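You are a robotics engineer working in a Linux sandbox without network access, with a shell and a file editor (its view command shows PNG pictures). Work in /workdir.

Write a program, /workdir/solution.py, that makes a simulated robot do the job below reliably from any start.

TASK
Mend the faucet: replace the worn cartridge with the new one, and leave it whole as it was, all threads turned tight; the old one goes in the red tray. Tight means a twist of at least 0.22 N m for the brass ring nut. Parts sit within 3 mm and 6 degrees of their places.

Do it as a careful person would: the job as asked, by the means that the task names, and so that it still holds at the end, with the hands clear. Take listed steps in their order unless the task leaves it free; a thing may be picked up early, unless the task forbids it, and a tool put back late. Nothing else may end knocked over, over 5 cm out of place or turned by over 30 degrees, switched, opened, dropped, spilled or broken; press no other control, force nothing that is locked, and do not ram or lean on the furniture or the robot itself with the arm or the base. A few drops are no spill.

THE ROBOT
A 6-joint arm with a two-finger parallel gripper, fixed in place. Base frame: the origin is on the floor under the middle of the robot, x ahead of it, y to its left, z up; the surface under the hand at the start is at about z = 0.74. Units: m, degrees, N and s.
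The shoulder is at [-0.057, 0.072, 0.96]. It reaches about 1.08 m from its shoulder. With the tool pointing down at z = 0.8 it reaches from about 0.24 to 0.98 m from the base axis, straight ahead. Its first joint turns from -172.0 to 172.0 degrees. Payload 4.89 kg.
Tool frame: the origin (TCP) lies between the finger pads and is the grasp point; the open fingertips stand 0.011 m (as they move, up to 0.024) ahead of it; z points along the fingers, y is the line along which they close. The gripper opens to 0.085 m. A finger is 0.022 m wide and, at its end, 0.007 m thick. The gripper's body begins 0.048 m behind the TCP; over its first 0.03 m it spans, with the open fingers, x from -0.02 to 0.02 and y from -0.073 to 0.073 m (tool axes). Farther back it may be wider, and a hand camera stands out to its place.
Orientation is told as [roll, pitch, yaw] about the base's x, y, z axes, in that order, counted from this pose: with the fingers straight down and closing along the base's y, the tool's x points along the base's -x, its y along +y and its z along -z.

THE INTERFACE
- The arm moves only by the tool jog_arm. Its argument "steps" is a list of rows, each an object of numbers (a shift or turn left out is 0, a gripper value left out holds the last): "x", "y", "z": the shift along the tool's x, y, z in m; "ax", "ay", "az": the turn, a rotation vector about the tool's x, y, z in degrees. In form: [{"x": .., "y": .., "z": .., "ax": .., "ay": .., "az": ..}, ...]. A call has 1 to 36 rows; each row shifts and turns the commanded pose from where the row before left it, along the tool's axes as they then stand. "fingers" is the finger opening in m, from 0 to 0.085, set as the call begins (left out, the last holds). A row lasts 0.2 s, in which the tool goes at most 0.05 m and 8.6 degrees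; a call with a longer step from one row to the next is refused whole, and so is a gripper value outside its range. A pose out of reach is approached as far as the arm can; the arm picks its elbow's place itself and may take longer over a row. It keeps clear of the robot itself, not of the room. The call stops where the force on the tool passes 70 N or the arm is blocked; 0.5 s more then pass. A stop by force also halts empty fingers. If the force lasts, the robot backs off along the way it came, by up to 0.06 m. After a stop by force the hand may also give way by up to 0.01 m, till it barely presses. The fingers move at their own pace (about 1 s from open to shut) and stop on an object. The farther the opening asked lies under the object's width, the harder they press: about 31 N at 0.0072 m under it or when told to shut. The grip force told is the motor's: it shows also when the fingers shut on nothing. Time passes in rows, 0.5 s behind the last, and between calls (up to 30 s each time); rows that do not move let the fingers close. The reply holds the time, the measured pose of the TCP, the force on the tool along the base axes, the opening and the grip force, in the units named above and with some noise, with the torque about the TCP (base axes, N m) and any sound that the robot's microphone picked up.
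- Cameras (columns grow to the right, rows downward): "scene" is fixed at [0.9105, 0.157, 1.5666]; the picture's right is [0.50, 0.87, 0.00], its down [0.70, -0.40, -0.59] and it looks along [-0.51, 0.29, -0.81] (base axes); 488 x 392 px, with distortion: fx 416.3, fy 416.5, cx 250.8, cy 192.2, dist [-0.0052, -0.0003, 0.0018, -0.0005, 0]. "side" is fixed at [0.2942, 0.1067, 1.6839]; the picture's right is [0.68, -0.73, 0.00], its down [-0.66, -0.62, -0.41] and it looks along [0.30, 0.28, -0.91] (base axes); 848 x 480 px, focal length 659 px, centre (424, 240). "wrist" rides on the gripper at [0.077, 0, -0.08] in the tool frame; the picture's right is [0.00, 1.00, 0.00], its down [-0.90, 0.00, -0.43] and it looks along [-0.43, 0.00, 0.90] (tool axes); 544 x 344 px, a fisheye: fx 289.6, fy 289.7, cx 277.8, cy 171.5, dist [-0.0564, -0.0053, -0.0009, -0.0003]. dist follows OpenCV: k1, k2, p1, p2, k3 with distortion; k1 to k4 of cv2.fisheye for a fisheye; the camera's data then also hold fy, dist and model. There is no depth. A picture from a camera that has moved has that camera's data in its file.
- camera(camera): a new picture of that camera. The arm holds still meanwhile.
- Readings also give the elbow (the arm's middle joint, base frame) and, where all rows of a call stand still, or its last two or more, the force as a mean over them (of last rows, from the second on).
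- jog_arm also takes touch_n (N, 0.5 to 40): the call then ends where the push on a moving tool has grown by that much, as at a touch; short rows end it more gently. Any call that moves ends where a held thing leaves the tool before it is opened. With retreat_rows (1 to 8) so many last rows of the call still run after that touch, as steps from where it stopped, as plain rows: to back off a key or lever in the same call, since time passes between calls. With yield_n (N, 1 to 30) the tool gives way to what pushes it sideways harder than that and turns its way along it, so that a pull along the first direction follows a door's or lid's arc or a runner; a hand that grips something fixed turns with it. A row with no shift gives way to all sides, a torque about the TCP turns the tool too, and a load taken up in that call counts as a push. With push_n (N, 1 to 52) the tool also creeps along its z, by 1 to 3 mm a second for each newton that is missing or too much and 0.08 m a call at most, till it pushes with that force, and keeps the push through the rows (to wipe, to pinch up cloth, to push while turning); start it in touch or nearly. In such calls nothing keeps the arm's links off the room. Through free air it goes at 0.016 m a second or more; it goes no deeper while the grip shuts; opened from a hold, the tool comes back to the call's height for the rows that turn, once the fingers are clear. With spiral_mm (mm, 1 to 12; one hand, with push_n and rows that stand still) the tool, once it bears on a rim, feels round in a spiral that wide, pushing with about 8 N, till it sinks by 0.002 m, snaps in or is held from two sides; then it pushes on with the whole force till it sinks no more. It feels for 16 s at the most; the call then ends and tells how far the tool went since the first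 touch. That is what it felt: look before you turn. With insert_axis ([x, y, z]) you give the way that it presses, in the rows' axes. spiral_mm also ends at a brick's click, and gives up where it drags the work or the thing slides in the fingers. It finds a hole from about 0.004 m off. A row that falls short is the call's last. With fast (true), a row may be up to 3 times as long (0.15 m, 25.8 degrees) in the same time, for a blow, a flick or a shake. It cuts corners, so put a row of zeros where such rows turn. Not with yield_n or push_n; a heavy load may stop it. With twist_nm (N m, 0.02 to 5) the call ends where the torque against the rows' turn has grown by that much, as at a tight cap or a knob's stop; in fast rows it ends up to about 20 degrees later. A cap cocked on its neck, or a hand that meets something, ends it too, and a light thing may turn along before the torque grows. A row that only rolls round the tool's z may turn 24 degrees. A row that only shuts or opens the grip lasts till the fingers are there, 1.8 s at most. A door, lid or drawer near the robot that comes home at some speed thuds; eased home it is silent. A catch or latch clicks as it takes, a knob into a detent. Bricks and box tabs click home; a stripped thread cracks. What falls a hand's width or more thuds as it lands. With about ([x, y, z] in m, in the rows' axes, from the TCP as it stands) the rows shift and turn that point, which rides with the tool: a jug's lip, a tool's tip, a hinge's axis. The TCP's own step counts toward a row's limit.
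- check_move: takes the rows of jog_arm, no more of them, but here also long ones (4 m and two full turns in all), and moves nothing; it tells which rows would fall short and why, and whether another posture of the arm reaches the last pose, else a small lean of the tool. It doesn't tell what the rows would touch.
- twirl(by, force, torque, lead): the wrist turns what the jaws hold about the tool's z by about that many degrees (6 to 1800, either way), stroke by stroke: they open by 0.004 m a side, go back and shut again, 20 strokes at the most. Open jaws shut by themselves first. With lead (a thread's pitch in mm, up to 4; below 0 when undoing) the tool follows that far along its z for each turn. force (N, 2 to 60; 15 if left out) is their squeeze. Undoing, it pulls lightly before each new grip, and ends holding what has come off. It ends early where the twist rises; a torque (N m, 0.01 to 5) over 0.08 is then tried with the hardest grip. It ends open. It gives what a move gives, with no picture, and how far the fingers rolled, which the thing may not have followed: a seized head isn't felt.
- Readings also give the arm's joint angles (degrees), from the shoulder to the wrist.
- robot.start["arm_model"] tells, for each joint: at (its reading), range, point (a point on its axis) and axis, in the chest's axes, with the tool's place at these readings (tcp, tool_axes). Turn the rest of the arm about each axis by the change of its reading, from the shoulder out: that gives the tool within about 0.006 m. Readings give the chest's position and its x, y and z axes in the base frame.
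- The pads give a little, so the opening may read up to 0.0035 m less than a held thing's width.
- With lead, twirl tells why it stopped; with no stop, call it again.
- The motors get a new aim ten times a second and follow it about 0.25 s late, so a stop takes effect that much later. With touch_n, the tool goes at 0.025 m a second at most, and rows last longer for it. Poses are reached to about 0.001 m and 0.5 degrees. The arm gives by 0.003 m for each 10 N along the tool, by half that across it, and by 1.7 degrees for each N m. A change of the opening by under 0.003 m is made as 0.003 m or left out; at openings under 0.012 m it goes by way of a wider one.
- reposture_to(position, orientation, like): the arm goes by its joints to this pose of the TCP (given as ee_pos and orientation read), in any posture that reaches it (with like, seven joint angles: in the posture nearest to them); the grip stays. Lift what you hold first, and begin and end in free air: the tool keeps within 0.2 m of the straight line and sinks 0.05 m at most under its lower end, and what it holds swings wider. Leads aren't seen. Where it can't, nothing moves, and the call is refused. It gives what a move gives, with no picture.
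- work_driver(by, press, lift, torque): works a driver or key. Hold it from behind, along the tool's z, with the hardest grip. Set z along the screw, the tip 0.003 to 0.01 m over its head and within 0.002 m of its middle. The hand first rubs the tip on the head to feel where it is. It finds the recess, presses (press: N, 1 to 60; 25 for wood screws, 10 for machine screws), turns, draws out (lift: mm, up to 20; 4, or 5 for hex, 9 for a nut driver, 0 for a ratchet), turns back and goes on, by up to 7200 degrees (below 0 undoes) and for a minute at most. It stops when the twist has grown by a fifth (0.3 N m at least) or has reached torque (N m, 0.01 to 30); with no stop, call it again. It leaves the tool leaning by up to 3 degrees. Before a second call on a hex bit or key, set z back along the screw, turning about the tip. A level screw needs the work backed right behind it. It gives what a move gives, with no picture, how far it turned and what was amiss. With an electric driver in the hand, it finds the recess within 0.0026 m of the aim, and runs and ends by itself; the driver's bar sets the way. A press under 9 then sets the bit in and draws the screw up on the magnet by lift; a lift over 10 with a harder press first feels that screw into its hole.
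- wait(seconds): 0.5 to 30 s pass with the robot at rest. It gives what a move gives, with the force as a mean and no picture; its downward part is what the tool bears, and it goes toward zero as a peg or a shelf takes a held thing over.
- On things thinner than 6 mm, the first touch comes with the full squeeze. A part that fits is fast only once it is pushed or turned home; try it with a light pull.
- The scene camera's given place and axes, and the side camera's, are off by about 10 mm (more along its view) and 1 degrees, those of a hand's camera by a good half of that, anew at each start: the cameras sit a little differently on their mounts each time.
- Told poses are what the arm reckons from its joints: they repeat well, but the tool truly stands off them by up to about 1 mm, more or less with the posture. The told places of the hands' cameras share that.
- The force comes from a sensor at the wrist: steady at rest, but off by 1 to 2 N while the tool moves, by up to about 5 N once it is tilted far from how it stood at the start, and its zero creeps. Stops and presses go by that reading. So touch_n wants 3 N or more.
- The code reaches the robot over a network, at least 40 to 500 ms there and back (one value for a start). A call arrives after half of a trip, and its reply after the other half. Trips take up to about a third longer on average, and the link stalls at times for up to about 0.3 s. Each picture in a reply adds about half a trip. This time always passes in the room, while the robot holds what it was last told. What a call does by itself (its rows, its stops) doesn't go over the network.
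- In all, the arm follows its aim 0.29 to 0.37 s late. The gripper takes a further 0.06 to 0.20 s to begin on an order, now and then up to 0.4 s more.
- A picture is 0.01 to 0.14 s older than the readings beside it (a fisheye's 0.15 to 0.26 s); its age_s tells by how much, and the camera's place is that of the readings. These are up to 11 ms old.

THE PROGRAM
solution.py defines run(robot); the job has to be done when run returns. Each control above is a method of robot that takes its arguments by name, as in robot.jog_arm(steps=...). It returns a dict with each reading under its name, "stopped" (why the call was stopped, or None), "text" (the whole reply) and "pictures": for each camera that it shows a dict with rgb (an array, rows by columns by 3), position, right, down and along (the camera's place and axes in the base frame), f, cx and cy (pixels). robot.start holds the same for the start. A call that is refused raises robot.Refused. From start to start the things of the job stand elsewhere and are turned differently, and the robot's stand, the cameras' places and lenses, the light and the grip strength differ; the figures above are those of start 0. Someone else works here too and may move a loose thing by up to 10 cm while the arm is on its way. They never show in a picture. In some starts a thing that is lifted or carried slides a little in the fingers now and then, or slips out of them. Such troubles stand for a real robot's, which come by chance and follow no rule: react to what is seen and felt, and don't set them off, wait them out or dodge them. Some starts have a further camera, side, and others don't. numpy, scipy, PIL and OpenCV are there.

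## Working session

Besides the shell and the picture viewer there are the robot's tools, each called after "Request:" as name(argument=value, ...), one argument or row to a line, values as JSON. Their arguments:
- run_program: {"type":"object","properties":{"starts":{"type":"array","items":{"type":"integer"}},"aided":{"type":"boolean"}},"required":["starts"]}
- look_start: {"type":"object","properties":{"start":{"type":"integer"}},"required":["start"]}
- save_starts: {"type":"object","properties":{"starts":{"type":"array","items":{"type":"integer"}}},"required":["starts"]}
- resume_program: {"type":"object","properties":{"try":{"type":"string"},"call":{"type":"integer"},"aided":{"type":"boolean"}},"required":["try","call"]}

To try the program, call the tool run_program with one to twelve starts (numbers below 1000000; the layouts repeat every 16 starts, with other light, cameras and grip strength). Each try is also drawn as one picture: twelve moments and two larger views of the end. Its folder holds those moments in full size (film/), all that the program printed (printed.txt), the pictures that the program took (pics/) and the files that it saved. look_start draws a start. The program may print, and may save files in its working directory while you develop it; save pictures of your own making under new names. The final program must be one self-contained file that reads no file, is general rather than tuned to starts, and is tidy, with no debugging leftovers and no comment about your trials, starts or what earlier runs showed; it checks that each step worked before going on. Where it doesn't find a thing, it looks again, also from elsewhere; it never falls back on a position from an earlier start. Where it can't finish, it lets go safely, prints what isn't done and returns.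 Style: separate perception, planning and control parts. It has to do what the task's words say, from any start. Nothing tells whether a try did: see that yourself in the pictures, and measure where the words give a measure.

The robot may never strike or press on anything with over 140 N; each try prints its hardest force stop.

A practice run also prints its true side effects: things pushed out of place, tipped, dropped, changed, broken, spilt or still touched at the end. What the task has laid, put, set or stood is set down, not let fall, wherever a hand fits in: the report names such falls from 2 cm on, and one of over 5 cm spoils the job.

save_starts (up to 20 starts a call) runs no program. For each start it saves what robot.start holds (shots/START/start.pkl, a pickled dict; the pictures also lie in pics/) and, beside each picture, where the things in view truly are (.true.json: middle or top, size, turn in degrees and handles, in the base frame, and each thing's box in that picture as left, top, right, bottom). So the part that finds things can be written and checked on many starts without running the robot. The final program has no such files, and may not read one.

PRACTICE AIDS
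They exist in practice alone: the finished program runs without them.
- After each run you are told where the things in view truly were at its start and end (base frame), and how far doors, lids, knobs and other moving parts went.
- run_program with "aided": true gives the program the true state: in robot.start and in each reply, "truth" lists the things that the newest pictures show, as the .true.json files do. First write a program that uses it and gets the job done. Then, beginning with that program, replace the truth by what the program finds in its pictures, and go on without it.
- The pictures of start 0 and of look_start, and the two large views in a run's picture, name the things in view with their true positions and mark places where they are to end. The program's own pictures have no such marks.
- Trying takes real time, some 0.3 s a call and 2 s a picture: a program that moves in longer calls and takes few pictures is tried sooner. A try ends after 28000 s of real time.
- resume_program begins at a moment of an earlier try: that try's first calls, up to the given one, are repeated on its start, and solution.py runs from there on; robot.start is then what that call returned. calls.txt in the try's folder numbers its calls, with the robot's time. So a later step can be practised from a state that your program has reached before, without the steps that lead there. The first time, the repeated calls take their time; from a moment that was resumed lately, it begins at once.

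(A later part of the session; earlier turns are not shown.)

```bash
cd /workdir; cat src/20_camera.py src/30_fit.py
```

```text
# ---------------------------------------------------------------- perception: cameras

EDGE_BINS = 12
EDGE_CONTRAST = 0.03


class View:
    """A picture with its camera.  `mount` corrects the camera's told pose."""

    def __init__(self, picture, mount=np.zeros(6)):
        self.picture = picture
        self.rgb = np.asarray(picture["rgb"])
        self.focal = np.array([picture["f"], picture.get("fy", picture["f"])], float)
        self.centre = np.array([picture["cx"], picture["cy"]], float) - 0.5
        self.fisheye = picture.get("model") == "fisheye"
        self.dist = np.asarray(picture.get("dist", np.zeros(5)), float)
        told = np.array([picture["right"], picture["down"], picture["along"]], float).T
        self.told_axes = Rotation.from_matrix(told).as_matrix()
        self.set_mount(mount)
        self.usable = np.pad(np.ones(np.subtract(self.rgb.shape[:2], 4), bool), 2)
        self.trust = np.ones(self.usable.shape, np.float32)
        self.faucet = None

    def set_mount(self, mount):
        self.position = np.asarray(self.picture["position"], float) + self.told_axes @ mount[:3]
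        self.axes = self.told_axes @ Rotation.from_rotvec(mount[3:]).as_matrix()

    def _radius(self, angle):
        return angle * np.polyval(np.append(self.dist[3::-1], 1.0), angle * angle)

    def project(self, points):
        local = (np.asarray(points) - self.position) @ self.axes
        if self.fisheye:
            side = np.maximum(np.hypot(local[..., 0], local[..., 1]), 1e-9)
            angle = np.minimum(np.arctan2(side, local[..., 2]), 1.4)
            flat = local[..., :2] * (self._radius(angle) / side)[..., None]
        else:
            flat = local[..., :2] / np.maximum(local[..., 2:], 1e-3)
            squared = np.minimum((flat ** 2).sum(-1, keepdims=True), 2.0)
            flat = flat * (1 + self.dist[0] * squared + self.dist[1] * squared ** 2)
        return flat * self.focal + self.centre

    def rays(self, pixels):
        flat = (np.asarray(pixels, float) - self.centre) / self.focal
        if self.fisheye:
            radius = np.maximum(np.linalg.norm(flat, axis=-1, keepdims=True), 1e-9)
            angle = radius
            for _ in range(8):
                angle = angle * radius / self._radius(angle)
            local = np.concatenate([flat / radius * np.sin(angle), np.cos(angle)], -1)
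        else:
            local = unit(np.concatenate([flat, np.ones_like(flat[..., :1])], -1))
        return local @ self.axes.T

    def on_plane(self, pixels, z):
        rays = self.rays(pixels)
        return self.position + rays * (z - self.position[2]) / np.minimum(rays[..., 2:], -1e-3)

    def silhouette(self, points):
        """A mask of the pixels that the hull of these points covers."""
        mask = np.zeros(self.usable.shape, np.uint8)
        return cv2.fillConvexPoly(mask, cv2.convexHull(self.project(points).astype(np.int32)), 1) > 0

    def hide(self, points):
        self.usable &= ~ndimage.binary_dilation(self.silhouette(points), iterations=2)

    def hide_hand(self, hand, gap):
        """Marks as unusable the pixels of the fingers and of the lens's dark rim."""
        rows, columns = np.indices(self.usable.shape)
        self.usable &= np.hypot((columns - self.centre[0]) / self.focal[0], (rows - self.centre[1]) / self.focal[1]) < 0.89
        tip = fingertip(gap) + 0.002
        for side in (-1, 1):
            for inner, outer, back, front, half in ((gap / 2 - 0.001, gap / 2 + 0.010, -0.02, tip, 0.013),
                                                    (gap / 2 - 0.001, gap / 2 + 0.022, -0.04, tip - 0.02, 0.016),
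                                                    (0.0, gap / 2 + 0.05, -0.06, tip - 0.04, 0.021)):
                corners = np.array([(x, side * y, z) for x in (-half, half)
                                    for y in np.linspace(inner, outer, 4) for z in (back, front)])
                self.hide(hand.position + corners @ hand.axes.T)

    def sample(self, image, points, border=0.0):
        """The values of a picture-sized array at a 2-d array of points."""
        pixels = self.project(points).astype(np.float32)
        return cv2.remap(image, pixels[..., 0], pixels[..., 1], cv2.INTER_LINEAR,
                         borderMode=cv2.BORDER_CONSTANT, borderValue=border)

    def sees(self, points):
        return self.sample(self.usable.astype(np.uint8) * 255, points) == 255

    def doubting(self, mask):
        """The same view, in which the edges within the mask count for little."""
        view = copy.copy(self)
        view.__dict__.pop("halved", None)
        view.trust = np.where(mask, 0.3, 1.0).astype(np.float32)
        return view

    @cached_property
    def halved(self):
        """The same view with half as many rows and columns."""
        small = copy.copy(self)
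        for cached in ("_slopes", "broad_edges", "colours"):
            small.__dict__.pop(cached, None)
        size = (self.rgb.shape[1] // 2, self.rgb.shape[0] // 2)
        small.rgb = cv2.resize(self.rgb, size, interpolation=cv2.INTER_AREA)
        small.usable = cv2.resize(self.usable.astype(np.float32), size, interpolation=cv2.INTER_AREA) > 0.9
        small.trust = cv2.resize(self.trust, size, interpolation=cv2.INTER_AREA)
        small.focal, small.centre = self.focal / 2, self.centre / 2 - 0.25
        return small

    @cached_property
    def colours(self):
        """Masks of the colours that matter, judged against the table's wood in the same picture."""
        logs = np.log(cv2.GaussianBlur(self.rgb.astype(np.float32), (0, 0), 0.8) + 6)
        redness, yellowness, light = logs[..., 0] - logs[..., 1], logs[..., 1] - logs[..., 2], logs[..., 1]
        woody = self.usable & (np.abs(redness - 0.25) < 0.22) & (np.abs(yellowness - 0.45) < 0.25) & (light > np.median(light))
        wood = [np.median(channel[woody]) if woody.any() else usual
                for channel, usual in ((redness, 0.22), (yellowness, 0.42), (light, 5.0))]
        redness, yellowness, light = redness - wood[0], yellowness - wood[1], light - wood[2]
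        masks = {"red": (redness > 0.4) & (yellowness < 0.1),
                 "blue": (redness < -0.4) & (yellowness < -0.7),
                 "green": (redness < -0.42) & (yellowness > -0.25),
                 "brass": (yellowness > 0.2) & (np.abs(redness - 0.08) < 0.32),
                 "wood": (np.abs(redness) < 0.11) & (np.abs(yellowness) < 0.2) & (light > -1.1)}
        return {**masks, "other": ~(ndimage.binary_dilation(masks["red"] | masks["green"], iterations=2) | masks["wood"])}

    @cached_property
    def _slopes(self):
        """The structure tensor of the colours, relative to the brightness around."""
        smooth = cv2.GaussianBlur(self.rgb.astype(np.float32), (0, 0), 0.8)
        light = 8 * (cv2.GaussianBlur(smooth.mean(-1), (0, 0), 3.0) + 30)[..., None]
        dx, dy = cv2.Sobel(smooth, -1, 1, 0) / light, cv2.Sobel(smooth, -1, 0, 1) / light
        return np.dstack([(dx * dx).sum(-1), (dx * dy).sum(-1), (dy * dy).sum(-1)])

    @staticmethod
    def _across(tensor, normals):
        x, y = normals[..., 0], normals[..., 1]
        across = np.maximum(tensor[..., 0] * x * x + 2 * tensor[..., 1] * x * y + tensor[..., 2] * y * y, 0)
        return np.maximum(np.sqrt(across) - 1.5 * np.sqrt(np.maximum(tensor[..., 0] + tensor[..., 2] - across, 0)), 0)

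    def edge_across(self, pixels, normals):
        """The strength of edges with these normals at a 2-d array of pixels."""
        pixels = pixels.astype(np.float32)
        return self._across(cv2.remap(self._slopes, pixels[..., 0], pixels[..., 1], cv2.INTER_LINEAR), normals)

    @cached_property
    def broad_edges(self):
        """One map for each direction of how near and how clear such an edge is."""
        maps = []
        for angle in np.arange(EDGE_BINS) * 180 / EDGE_BINS:
            edge = self._across(self._slopes, heading(angle)).astype(np.float32)
            maps.append(cv2.GaussianBlur(cv2.dilate(edge / (edge + EDGE_CONTRAST), np.ones((3, 3))), (0, 0), 1.0))
        return np.array(maps)


class Grid:
    """Square cells on the table: rows run along y, columns along x."""

    def __init__(self, middle, half_x, half_y, cell):
        self.cell = cell
        self.origin = np.array([middle[0] - half_x, middle[1] - half_y])
        self.shape = (int(2 * half_y / cell) + 1, int(2 * half_x / cell) + 1)

    def point(self, column, row, z):
        x, y = self.origin[0] + self.cell * np.asarray(column), self.origin[1] + self.cell * np.asarray(row)
        return np.stack(np.broadcast_arrays(x, y, z), -1)

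    def points(self, z):
        rows, columns = np.indices(self.shape)
        return self.point(columns, rows, z)

    def index(self, points):
        """Column and row, not rounded."""
        return (np.asarray(points)[..., :2] - self.origin) / self.cell

    def read(self, values, points):
        column, row = np.moveaxis(self.index(points), -1, 0)
        return ndimage.map_coordinates(values, [np.atleast_1d(row), np.atleast_1d(column)], order=1, mode="nearest")

    def depth(self, mask):
        """How far each cell lies within the mask."""
        return ndimage.distance_transform_edt(mask) * self.cell


def grain_map(view, grid, z):
    """The table's fine texture from above, without shading, and where it is seen."""
    points = grid.points(z)
    grey = np.log(view.sample(view.rgb.astype(np.float32), points).mean(-1) + 8)
    seen = view.sees(points) & (np.linalg.norm(points - view.position, axis=-1) < 1.6 * (view.position[2] - z))
    grain = cv2.GaussianBlur(grey, (0, 0), 1.0) - cv2.GaussianBlur(grey, (0, 0), 4.0)
    return np.tanh(grain / 0.03) * seen, ndimage.binary_erosion(seen, iterations=6)


def agreement(views, grid, z):
    """How alike the views show the grain of each cell: near 1 where a surface lies at this height."""
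    grain, seen = (np.array(maps, np.float32) for maps in zip(*[grain_map(view, grid, z) for view in views]))
    total, squares = (grain * seen).sum(0), (grain ** 2 * seen).sum(0)
    shared, whole = (cv2.GaussianBlur(values, (0, 0), 6) for values in (total ** 2 - squares, squares * (seen.sum(0) - 1)))
    return shared / np.maximum(whole, 1e-6)


def grain_matches(first, second, grid, z, search):
    """Pairs of table points at which two grain maps look alike, and how sharply."""
    (a, a_seen), (b, b_seen) = first, second
    half, found = 18, []
    both = ndimage.minimum_filter(a_seen & b_seen, 2 * half + 1)
    edge = half + search
    for row in range(edge, grid.shape[0] - edge, half):
        for column in range(edge, grid.shape[1] - edge, half):
            if not both[row, column]:
                continue
            patch = a[row - half:row + half + 1, column - half:column + half + 1]
            window = b[row - edge:row + edge + 1, column - edge:column + edge + 1]
            score = cv2.matchTemplate(window, patch, cv2.TM_CCOEFF_NORMED)
            _, best, _, (u, v) = cv2.minMaxLoc(score)
            if best < 0.5 or not (0 < u < 2 * search and 0 < v < 2 * search):
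                continue
            s = score[v - 1:v + 2, u - 1:u + 2].astype(float)
            cross = (s[0, 2] + s[2, 0] - s[0, 0] - s[2, 2]) / 4
            curve = np.array([[2 * s[1, 1] - s[1, 0] - s[1, 2], cross], [cross, 2 * s[1, 1] - s[0, 1] - s[2, 1]]])
            if np.linalg.eigvalsh(curve)[0] < 0.003:
                continue
            step = np.clip(np.linalg.solve(curve, [(s[1, 2] - s[1, 0]) / 2, (s[2, 1] - s[0, 1]) / 2]), -1, 1)
            found.append((grid.point(column, row, z),
                          grid.point(column + u - search + step[0], row + v - search + step[1], z),
                          np.linalg.cholesky(curve / np.trace(curve)).T))
    return [np.array(part) for part in zip(*found)]


def calibrate(views, middle):
    """The hand camera's mount and the table's height that make the views of the table agree.

    Also returns the number of table patches that then agree to within half a millimetre.
    """
    grid = Grid(middle, 0.30, 0.22, 0.001)
    prior = np.array([0, 0, 0, 0, 0, 0, TABLE_GUESS])
    spread = np.array([0.006, 0.006, 0.006, 0.012, 0.012, 0.012, 0.005])
    estimate, agreeing = prior, 0
    for search, tolerance in ((28, 0.003), (8, 0.0008), (3, 0.0003)):
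        maps = [grain_map(view, grid, estimate[6]) for view in views]
        pairs = []
        for i, j in zip(*np.triu_indices(len(views), 1)):
            found = grain_matches(maps[i], maps[j], grid, estimate[6], search)
            if found:
                pairs.append((views[i], views[j], views[i].project(found[0]), views[j].project(found[1]), found[2]))
        if not pairs:
            break

        def misfit(guess):
            for view in views:
                view.set_mount(guess[:6])
            gaps = [np.einsum("nij,nj->ni", weight, (a.on_plane(in_a, guess[6]) - b.on_plane(in_b, guess[6]))[:, :2])
                    for a, b, in_a, in_b, weight in pairs]
            return np.append(np.concatenate(gaps) / tolerance, (guess - prior) / spread)

        estimate = least_squares(misfit, estimate, loss="cauchy", x_scale=spread, max_nfev=25).x
        agreeing = int((np.hypot(*misfit(estimate)[:-7].reshape(-1, 2).T) * tolerance < 0.0005).sum())
    return estimate[:6], float(estimate[6]), agreeing


# ---------------------------------------------------------------- perception: outlines

def drawn_outline(view, shape, pose):
    """The outline's points in the room, their pixels, and its normals in the picture."""
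    points, tangents = shape.outline(pose.local(view.position))
    points = pose.place(points)
    if view.faucet is not None:
        start = view.faucet.local(points)
        path = start[:, None] + unit(view.faucet.local(view.position) - start)[:, None] * np.arange(0.003, 0.15, 0.008)[:, None]
        free = ~BODY.inside(path).any(1)
        points, tangents = points[free], tangents[free]
    pixels = view.project(points)
    along = unit(view.project(points + 0.0005 * tangents @ pose.axes.T) - pixels)
    return points, pixels, along[:, ::-1] * (1, -1)


def sweep(shape, pose, shifts, views):
    """A rough outline score of the shape for each of these small shifts from its pose."""
    total, count = np.zeros(len(shifts)), np.zeros(len(shifts))
    for view in views:
        _, pixels, normals = drawn_outline(view, shape, pose)
        pixels, normals = pixels[::2], normals[::2]
        middle = pose.place(shape.middle)
        spots = np.round(pixels + (view.project(middle + shifts) - view.project(middle))[:, None]).astype(int)
        column, row = np.clip(spots[..., 0], 0, view.rgb.shape[1] - 1), np.clip(spots[..., 1], 0, view.rgb.shape[0] - 1)
        bins = np.round(np.arctan2(normals[:, 1], normals[:, 0]) / np.pi * EDGE_BINS).astype(int) % EDGE_BINS
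        usable = view.usable[row, column]
        total += (view.broad_edges[bins, row, column] * view.trust[row, column] * usable).sum(1)
        count += 0.2 * len(pixels) + 0.8 * usable.sum(1) + 3
    return total / np.maximum(count, 1)


def nearest_edges(view, shape, pose, reach):
    """For each usable outline point: the point, the picture's edge near it, its normal, offset and strength."""
    points, pixels, normals = drawn_outline(view, shape, pose)
    usable = view.sees(points[None])[0] if len(points) else []
    points, pixels, normals = points[usable], pixels[usable], normals[usable]
    if not len(points):
        return points, pixels, normals, np.zeros(0), np.zeros(0)
    offsets = np.arange(-reach - 0.5, reach + 0.75, 0.5)
    edge = view.edge_across(pixels[:, None] + offsets[:, None] * normals[:, None], normals[:, None])
    before, here, after = edge[:, :-2], edge[:, 1:-1], edge[:, 2:]
    strength = here / (here + EDGE_CONTRAST) * ((here >= before) & (here > after))
    pick = np.arange(len(points)), (strength * np.exp(-0.5 * (offsets[1:-1] / reach) ** 2)).argmax(1)
    offset = offsets[1:-1][pick[1]] + 0.25 * np.clip(
        (after - before)[pick] / np.maximum((2 * here - before - after)[pick], 1e-9), -1, 1)
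    return points, pixels + offset[:, None] * normals, normals, offset, strength[pick] * view.sample(view.trust, points[None])[0]


def outline_score(shape, pose, views, counted=None):
    """How well the pictures bear out the outline, or those of its points that `counted` picks."""
    found = [nearest_edges(view, shape, pose, 2.0) for view in views]
    points, offset, strength = (np.concatenate([f[k] for f in found]) for k in (0, 3, 4))
    support = strength * np.exp(-0.5 * offset ** 2)
    if counted:
        support = support[counted(pose.local(points))]
    return float(support.sum() / max(len(support), 50))


def fit_outline(shape, start, views, spread, frame=np.eye(3), reaches=(5, 4, 3, 2, 2)):
    """The pose near `start` that fits the pictures best.

    `spread` tells how far it may be off: along (mm) and about (degrees) the axes of `frame`.
    """
    pivot = start.place(shape.middle)
    basis = np.kron(np.eye(2), frame) * np.append(np.array(spread[:3]) / 1000, np.radians(spread[3:]))
    amounts = np.zeros(6)
    for reach in reaches:
        pose = start.moved(basis @ amounts, pivot)
        slopes, misses, weights = [], [], []
        for view in views:
            points, edges, normals, offset, strength = nearest_edges(view, shape, pose, reach)
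            shifted = [points + step[:3] + np.cross(step[3:], points - pivot) for step in 0.01 * basis.T]
            slopes.append(((view.project(shifted) - view.project(points)) * normals).sum(-1).T / 0.01)
            misses.append(offset)
            weights.append(strength ** 2)
        slopes, misses, weights = np.concatenate(slopes), np.concatenate(misses), np.concatenate(weights)
        step = np.zeros(6)
        for _ in range(4):
            trust = 0.5 * weights / (1 + ((misses - slopes @ step) / (0.35 * reach)) ** 2)
            step = np.linalg.solve((slopes.T * trust) @ slopes + np.eye(6), (slopes.T * trust) @ misses - amounts)
        amounts += step
    pose = start.moved(basis @ amounts, pivot)
    pose.score = outline_score(shape, pose, views)
    return pose
```

```bash
cd /workdir; cat src/60_arm.py; cat dev/t_replay.py; cat dev/tail.py; ls runs | tail -20
```

```text
# ---------------------------------------------------------------- control

STILL = {"x": 0.0}
GIVE = 0.0003


class Arm:
    """Moves the hand, and notices when it loses what it holds."""

    def __init__(self, robot):
        self.robot, self.reading = robot, robot.start
        self.width = None       # of the part that the fingers have closed on

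    @property
    def hand(self):
        roll, pitch, yaw = self.reading["orientation"]
        winding = self.reading["joint angles"][0] - self.reading["joint angles"][-1]
        return Hand(np.array(self.reading["ee_pos"], float), winding + wrap(yaw - winding), pitch, roll)

    @property
    def gap(self):
        return self.reading["finger_gap"]

    @property
    def lift(self):
        """The upward force on the tool."""
        return self.reading.get("mean force", self.reading["ft_force"])[2]

    @property
    def holding(self):
        return self.gap > 0.004 and self.reading["grip_force"] > 10

    def told(self, words):
        return words in self.reading["text"]

    def jog(self, rows, **options):
        """Runs the rows; tells whether they ran to their end."""
        self.reading = self.robot.jog_arm(steps=rows, **options)
        if self.width and (self.told("left the tool") or not self.holding or self.gap < 0.7 * self.width):
            raise Mishap("a part slipped out of the fingers")
        return not self.reading["stopped"]

    def move(self, goal, pace=0.04, **options):
        """Goes straight to the goal by `pace` a row; tells whether it got there."""
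        start, goal = self.hand, drawn_in(goal)
        turning = abs(goal.yaw - start.yaw) + abs(goal.pitch - start.pitch) + abs(goal.roll - start.roll)
        count = int(max(np.linalg.norm(goal.position - start.position) / pace, turning / 8)) + 1
        way, rows = [start.towards(goal, k / count) for k in range(count + 1)], []
        for a, b in zip(way, way[1:]):
            step = np.append((b.position - a.position) @ a.axes, Rotation.from_matrix(a.axes.T @ b.axes).as_rotvec(degrees=True))
            rows.append(dict(zip(("x", "y", "z", "ax", "ay", "az"), step.tolist())))
        rows.append(STILL)
        return all(self.jog(rows[k:k + 36], **options) for k in range(0, len(rows), 36))

    def align(self, goal):
        """Takes out what is left of the error after a move."""
        for _ in range(3):
            if apart(self.hand.position, goal.position) > 0.0003 or abs(self.hand.yaw - goal.yaw) > 0.7:
                self.move(goal)

    def lower(self, goal, pace=0.002):
        """Goes down to the goal or to the first touch; tells whether it touched."""
        return not self.move(goal, pace, touch_n=4)

    def open(self, gap):
        self.width = None
        self.jog([STILL], fingers=min(gap, OPEN))

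    def close(self, width):
        self.jog([STILL, STILL], fingers=0.0)
        if not self.holding or abs(self.gap - width) > 0.004:
            raise Mishap("the fingers did not close on the part")
        self.width = width

    def push(self, force, **options):
        """Presses along the tool, then eases off."""
        self.jog([STILL] * 4, push_n=force, **options)
        report = self.reading["text"]
        self.jog([{"z": -GIVE * max(self.lift - 1, 0)}, STILL])
        return report

    def feel_home(self, seat, rim, slack, yaws):
        """Lowers the held part into its seat, trying these small turns; tells whether it went in."""
        for yaw in yaws:
            aim = replace(seat, yaw=seat.yaw + yaw)
            above = aim.raised(rim + 0.011)
            self.move(above, 0.01)
            self.align(above)
            self.lower(aim.raised(-0.003))
            for _ in range(2):
                before = self.hand.position[2]
                if before - seat.position[2] > 0.0025:
                    self.push(10, spiral_mm=4)
                if before - self.hand.position[2] < 0.002:
                    break
                self.lower(self.hand.at(seat.position[2] - 0.003))
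            if self.hand.position[2] - seat.position[2] < slack:
                return True
            self.move(self.hand.at(above.position[2]), 0.005)
        return False

    def twirl(self, degrees, **options):
        """Turns a nut on its thread."""
        self.width = None
        self.reading = self.robot.twirl(by=degrees, lead=float(np.copysign(1.5, degrees)), force=25, **options)

    def resists_twist(self, torque):
        """Whether the gripped nut bears this twist without turning on."""
        start = self.hand
        stopped = not self.jog([{"az": 0.4}] * 30, twist_nm=torque)
        firm = stopped and start.yaw - self.hand.yaw < 8
        self.open(self.gap + 0.02)
        return firm

    def resists_pull(self, unloaded, force):
        """Whether the gripped part stays put under a light pull."""
        start, firm = self.hand, False
        for _ in range(10):
            self.jog([{"z": -0.0004}, STILL, STILL, STILL])
            firm = unloaded - self.lift > force
            if firm or self.told("pop"):
                break
        self.lower(self.hand.at(start.position[2]))
        return firm
"""replays find_part calls of a run: python t_replay.py RUN t0 t1 [maxradius]"""
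from t_re import *
from t_fp import place_others
import re
run,t0,t1=sys.argv[1],float(sys.argv[2]),float(sys.argv[3]); rmax=float(sys.argv[4]) if len(sys.argv)>4 else 1
scene,parts,L,view=rebuild(run); P={p.name:p for p in parts}; print(run,'new',fp(parts[4].pose))
for line in open(f'/workdir/runs/{run}/printed.txt'):
    k=re.match(r'\s*(\d+)\s+- find_part (.*?) (\d) views \[(.*?)\] (\S+) .*=> (.*)',line)
    if not k or not t0<=float(k[1])<=t1 or float(k[5])>rmax or float(k[1])<50: continue
    t=float(k[1]); part=P[k[2]]; part.seated=False; sel=[(c,d) for c,d in L if d['t']<=t+4][-int(k[3]):]
    T={}
    for c,d in L:
        if int(c)<=int(sel[-1][0]): T.update(tr(d))
    place_others(scene,parts,T,part)
    for p in parts:
        if T.get(NAMES[p.name],{}).get('tilt',0)>5 and p is not part: p.pose=None
    c0=time.time(); p=find_part(part,scene,[view(d) for c,d in sel],np.array(k[4].split(),float),float(k[5])); tt=T[NAMES[part.name]]
    old=re.search(r'sc (\S+)\)',k[6]); e=np.linalg.norm(p.place((part.shape.low+part.shape.high)/2)-tt['centre'])*1000 if p else -1
    print(f"{t:.0f} {part.name} r{k[5]} old {old and old[1]} => {fp(p)} err {e:.0f} truetilt {tt['tilt']} {time.time()-c0:.0f}s",flush=True)


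# ======== development wrapper (not part of the final program)
import pickle, time, traceback, functools
np.set_printoptions(precision=4, suppress=True, linewidth=200)
_run = run
_LOG = []; _S = dict(depth=0, truth={}, job=None, last=None)
_N = {"lever": "chrome lever", "dome": "chrome dome cover", "nut": "brass ring nut", "worn cartridge": "worn cartridge", "new cartridge": "new cartridge"}
def _p(*a): print(f"{_S['last']['t']:5.0f}", '  ' * _S['depth'], *a)
def _truth(part, pose):
    if not pose: return ''
    part = replace(part, pose=pose)
    t = _S['truth'].get(_N[part.name])
    if not t: return ''
    c = np.array(t['centre'], float); y = t.get('yaw', 0)
    if part.name == 'lever': c -= 0.03 * heading(y)
    if 'cartr' in part.name: c -= 0.001 * heading(y - 90)
    c[2] = t['foot_top_z'][0]
    if t.get('tilt', 0) > 5: return f"TOPPLED true centre {t['centre']} yaw {y} tilt {t['tilt']} z {t['foot_top_z']} mine {part.pose.place((part.shape.low + part.shape.high) / 2)}"
    return f"ERR {np.round((part.pose.position - c) * 1000, 1)} yaw {wrap(part.pose.yaw - y):.1f} truetilt {t.get('tilt')}"
def _fmt(x):
    if isinstance(x, Pose): return f"Pose({x.position} yaw {x.yaw:.1f} tilt {x.tilt:.1f} sc {x.score:.2f})"
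    if isinstance(x, Hand): return f"Hand({x.position} yaw {x.yaw:.1f} p {x.pitch:.0f})"
    if isinstance(x, Part): return x.name
    if isinstance(x, Grip): return f"{_fmt(x.hand)} gap {x.gap:.3f} {'entry ' + _fmt(x.entry) if x.entry else ''}"
    if isinstance(x, list) and (not x or isinstance(x[0], (Grip, Pose))): return f'[{len(x)}]'
    if isinstance(x, (list, tuple)) and x and isinstance(x[0], View): return f"{len(x)} views"
    if isinstance(x, tuple): return '(' + ', '.join(map(_fmt, x)) + ')'
    if isinstance(x, (Scene, Job, Arm, Table, Shape, View)): return ''
    if isinstance(x, np.ndarray) and x.size > 6: return 'arr'
    if isinstance(x, float): return f"{x:.4g}"
    if callable(x): return getattr(x, '__name__', 'f')
    return str(x)[:60].replace('\n', ' ')
def _wrap(f, enter=False):
    @functools.wraps(f)
    def g(*a, **k):
        args = ' '.join(s for s in map(_fmt, a) if s)
        if enter: _p('>', f.__name__, args, f"[call {_S['calls']}]"); _S['depth'] += 1
        t = time.process_time()
        try: r = f(*a, **k)
        except Exception as e:
            if enter: _S['depth'] -= 1
            _p('!', f.__name__, type(e).__name__, e)
            if enter: _S.setdefault('mishaps', []).append(f"{_S['last']['t']:.0f} {e}")
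            raise
        if enter: _S['depth'] -= 1
        extra = ''
        if f.__name__ in ('inspect',): extra = _truth(a[1], r)
        if f.__name__ in ('find_axis', 'survey'): extra = _fmt(a[0].scene.faucet) + _fmt(a[0].new.pose) + str(a[0].mount)
        if f.__name__ in ('lower', 'push', 'align'): extra = f"at {a[0].hand.position} F {a[0].lift}"; r_ = r
        if f.__name__ == 'lower' and not r: return r
        _p('<' if enter else '-', f.__name__, '' if enter else args, '=>', _fmt(r) if f.__name__ != 'push' else '', extra, f"cpu {time.process_time() - t:.0f}" if time.process_time() - t > 3 and not enter else '')
        return r
    return g
for _n in ('find_faucet', 'find_tray', 'find_part', 'calibrate', 'choose_grip', 'parking_place', 'turn_cartridge', 'is_bare'):
    if _n in globals(): globals()[_n] = _wrap(globals()[_n])
for _n in ('inspect', 'reach', 'set_down', 'recover', 'unscrew'):
    if hasattr(Job, _n): setattr(Job, _n, _wrap(getattr(Job, _n)))
for _n in ('survey', 'take_off', 'find_axis', 'discard', 'put_on', 'tighten', 'press_lever', 'stand_up', 'final_look'):
    if hasattr(Job, _n): setattr(Job, _n, _wrap(getattr(Job, _n), True))
for _n in ('lower', 'push', 'feel_home', 'resists_twist', 'resists_pull'):
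    setattr(Arm, _n, _wrap(getattr(Arm, _n)))
class _Robot:
    def __init__(s, r): s.r = r; s.start = r.start; s.Refused = r.Refused; _S['last'] = r.start; _S['calls'] = 0
    def __getattr__(s, name):
        def call(**k):
            _S['calls'] += 1
            d = getattr(s.r, name)(**k)
            if name == 'camera':
                for t in d.get('truth') or []:
                    o = _S['truth'].get(t['name']); j = _S['job']
                    c = lambda t: np.array(t.get('centre') or t.get('top'))
                    if o and 'tube' not in t['name'] and apart(c(o), c(t)) > 0.004 and not (j and j.held and _N[j.held.name] == t['name']):
                        _p('TRUE moved', t['name'], c(o), '->', c(t), 'yaw', t.get('yaw'), 'tilt', t.get('tilt'))
                    _S['truth'][t['name']] = t
                _LOG.append((f"{_S['calls']}", dict(_S['last'], **d)))
                return d
            _S['last'] = d
            ex = [l for l in d['text'].split('\n') if not l.startswith(('t:', 'ee_pos', 'orientation', 'ft_', 'finger_gap', 'grip_force', 'joint angles', 'elbow', 'chest', 'joints allow', 'mean force', 'stops so far'))]
            ex = [l.replace('; the commanded pose is now the measured one', '') for l in ex]
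            if ex and not (len(ex) == 1 and 'touch' in ex[0] and 'stopped' in ex[0]): _p('    *', name, ' | '.join(ex)[:250], 'z', d['ee_pos'][2], 'gap', d['finger_gap'], 'Tz', d['ft_torque'][2])
            return d
        return call
_init = Job.__init__
def _i(self, robot): _init(self, robot); _S['job'] = self
Job.__init__ = _i
def run(robot):
    try: _run(_Robot(robot))
    except Exception: traceback.print_exc(); print(traceback.format_exc())
    j = _S['job']; print(' ' * 2600 + '.', 'mishaps', _S.get('mishaps', []))
    try: pickle.dump(dict(log=_LOG, mount=j.mount, faucet=j.scene and (j.scene.faucet.position, j.scene.faucet.yaw)), open('log.pkl', 'wb'))
    except Exception as e: print('no log', e)
025_start26
025_start27
026_start28
026_start29
026_start30
026_start31
026_start32
026_start33
026_start34
026_start35
026_start36
026_start37
026_start38
026_start39
027_start40
027_start41
027_start42
027_start43
027_start44
027_start45
```

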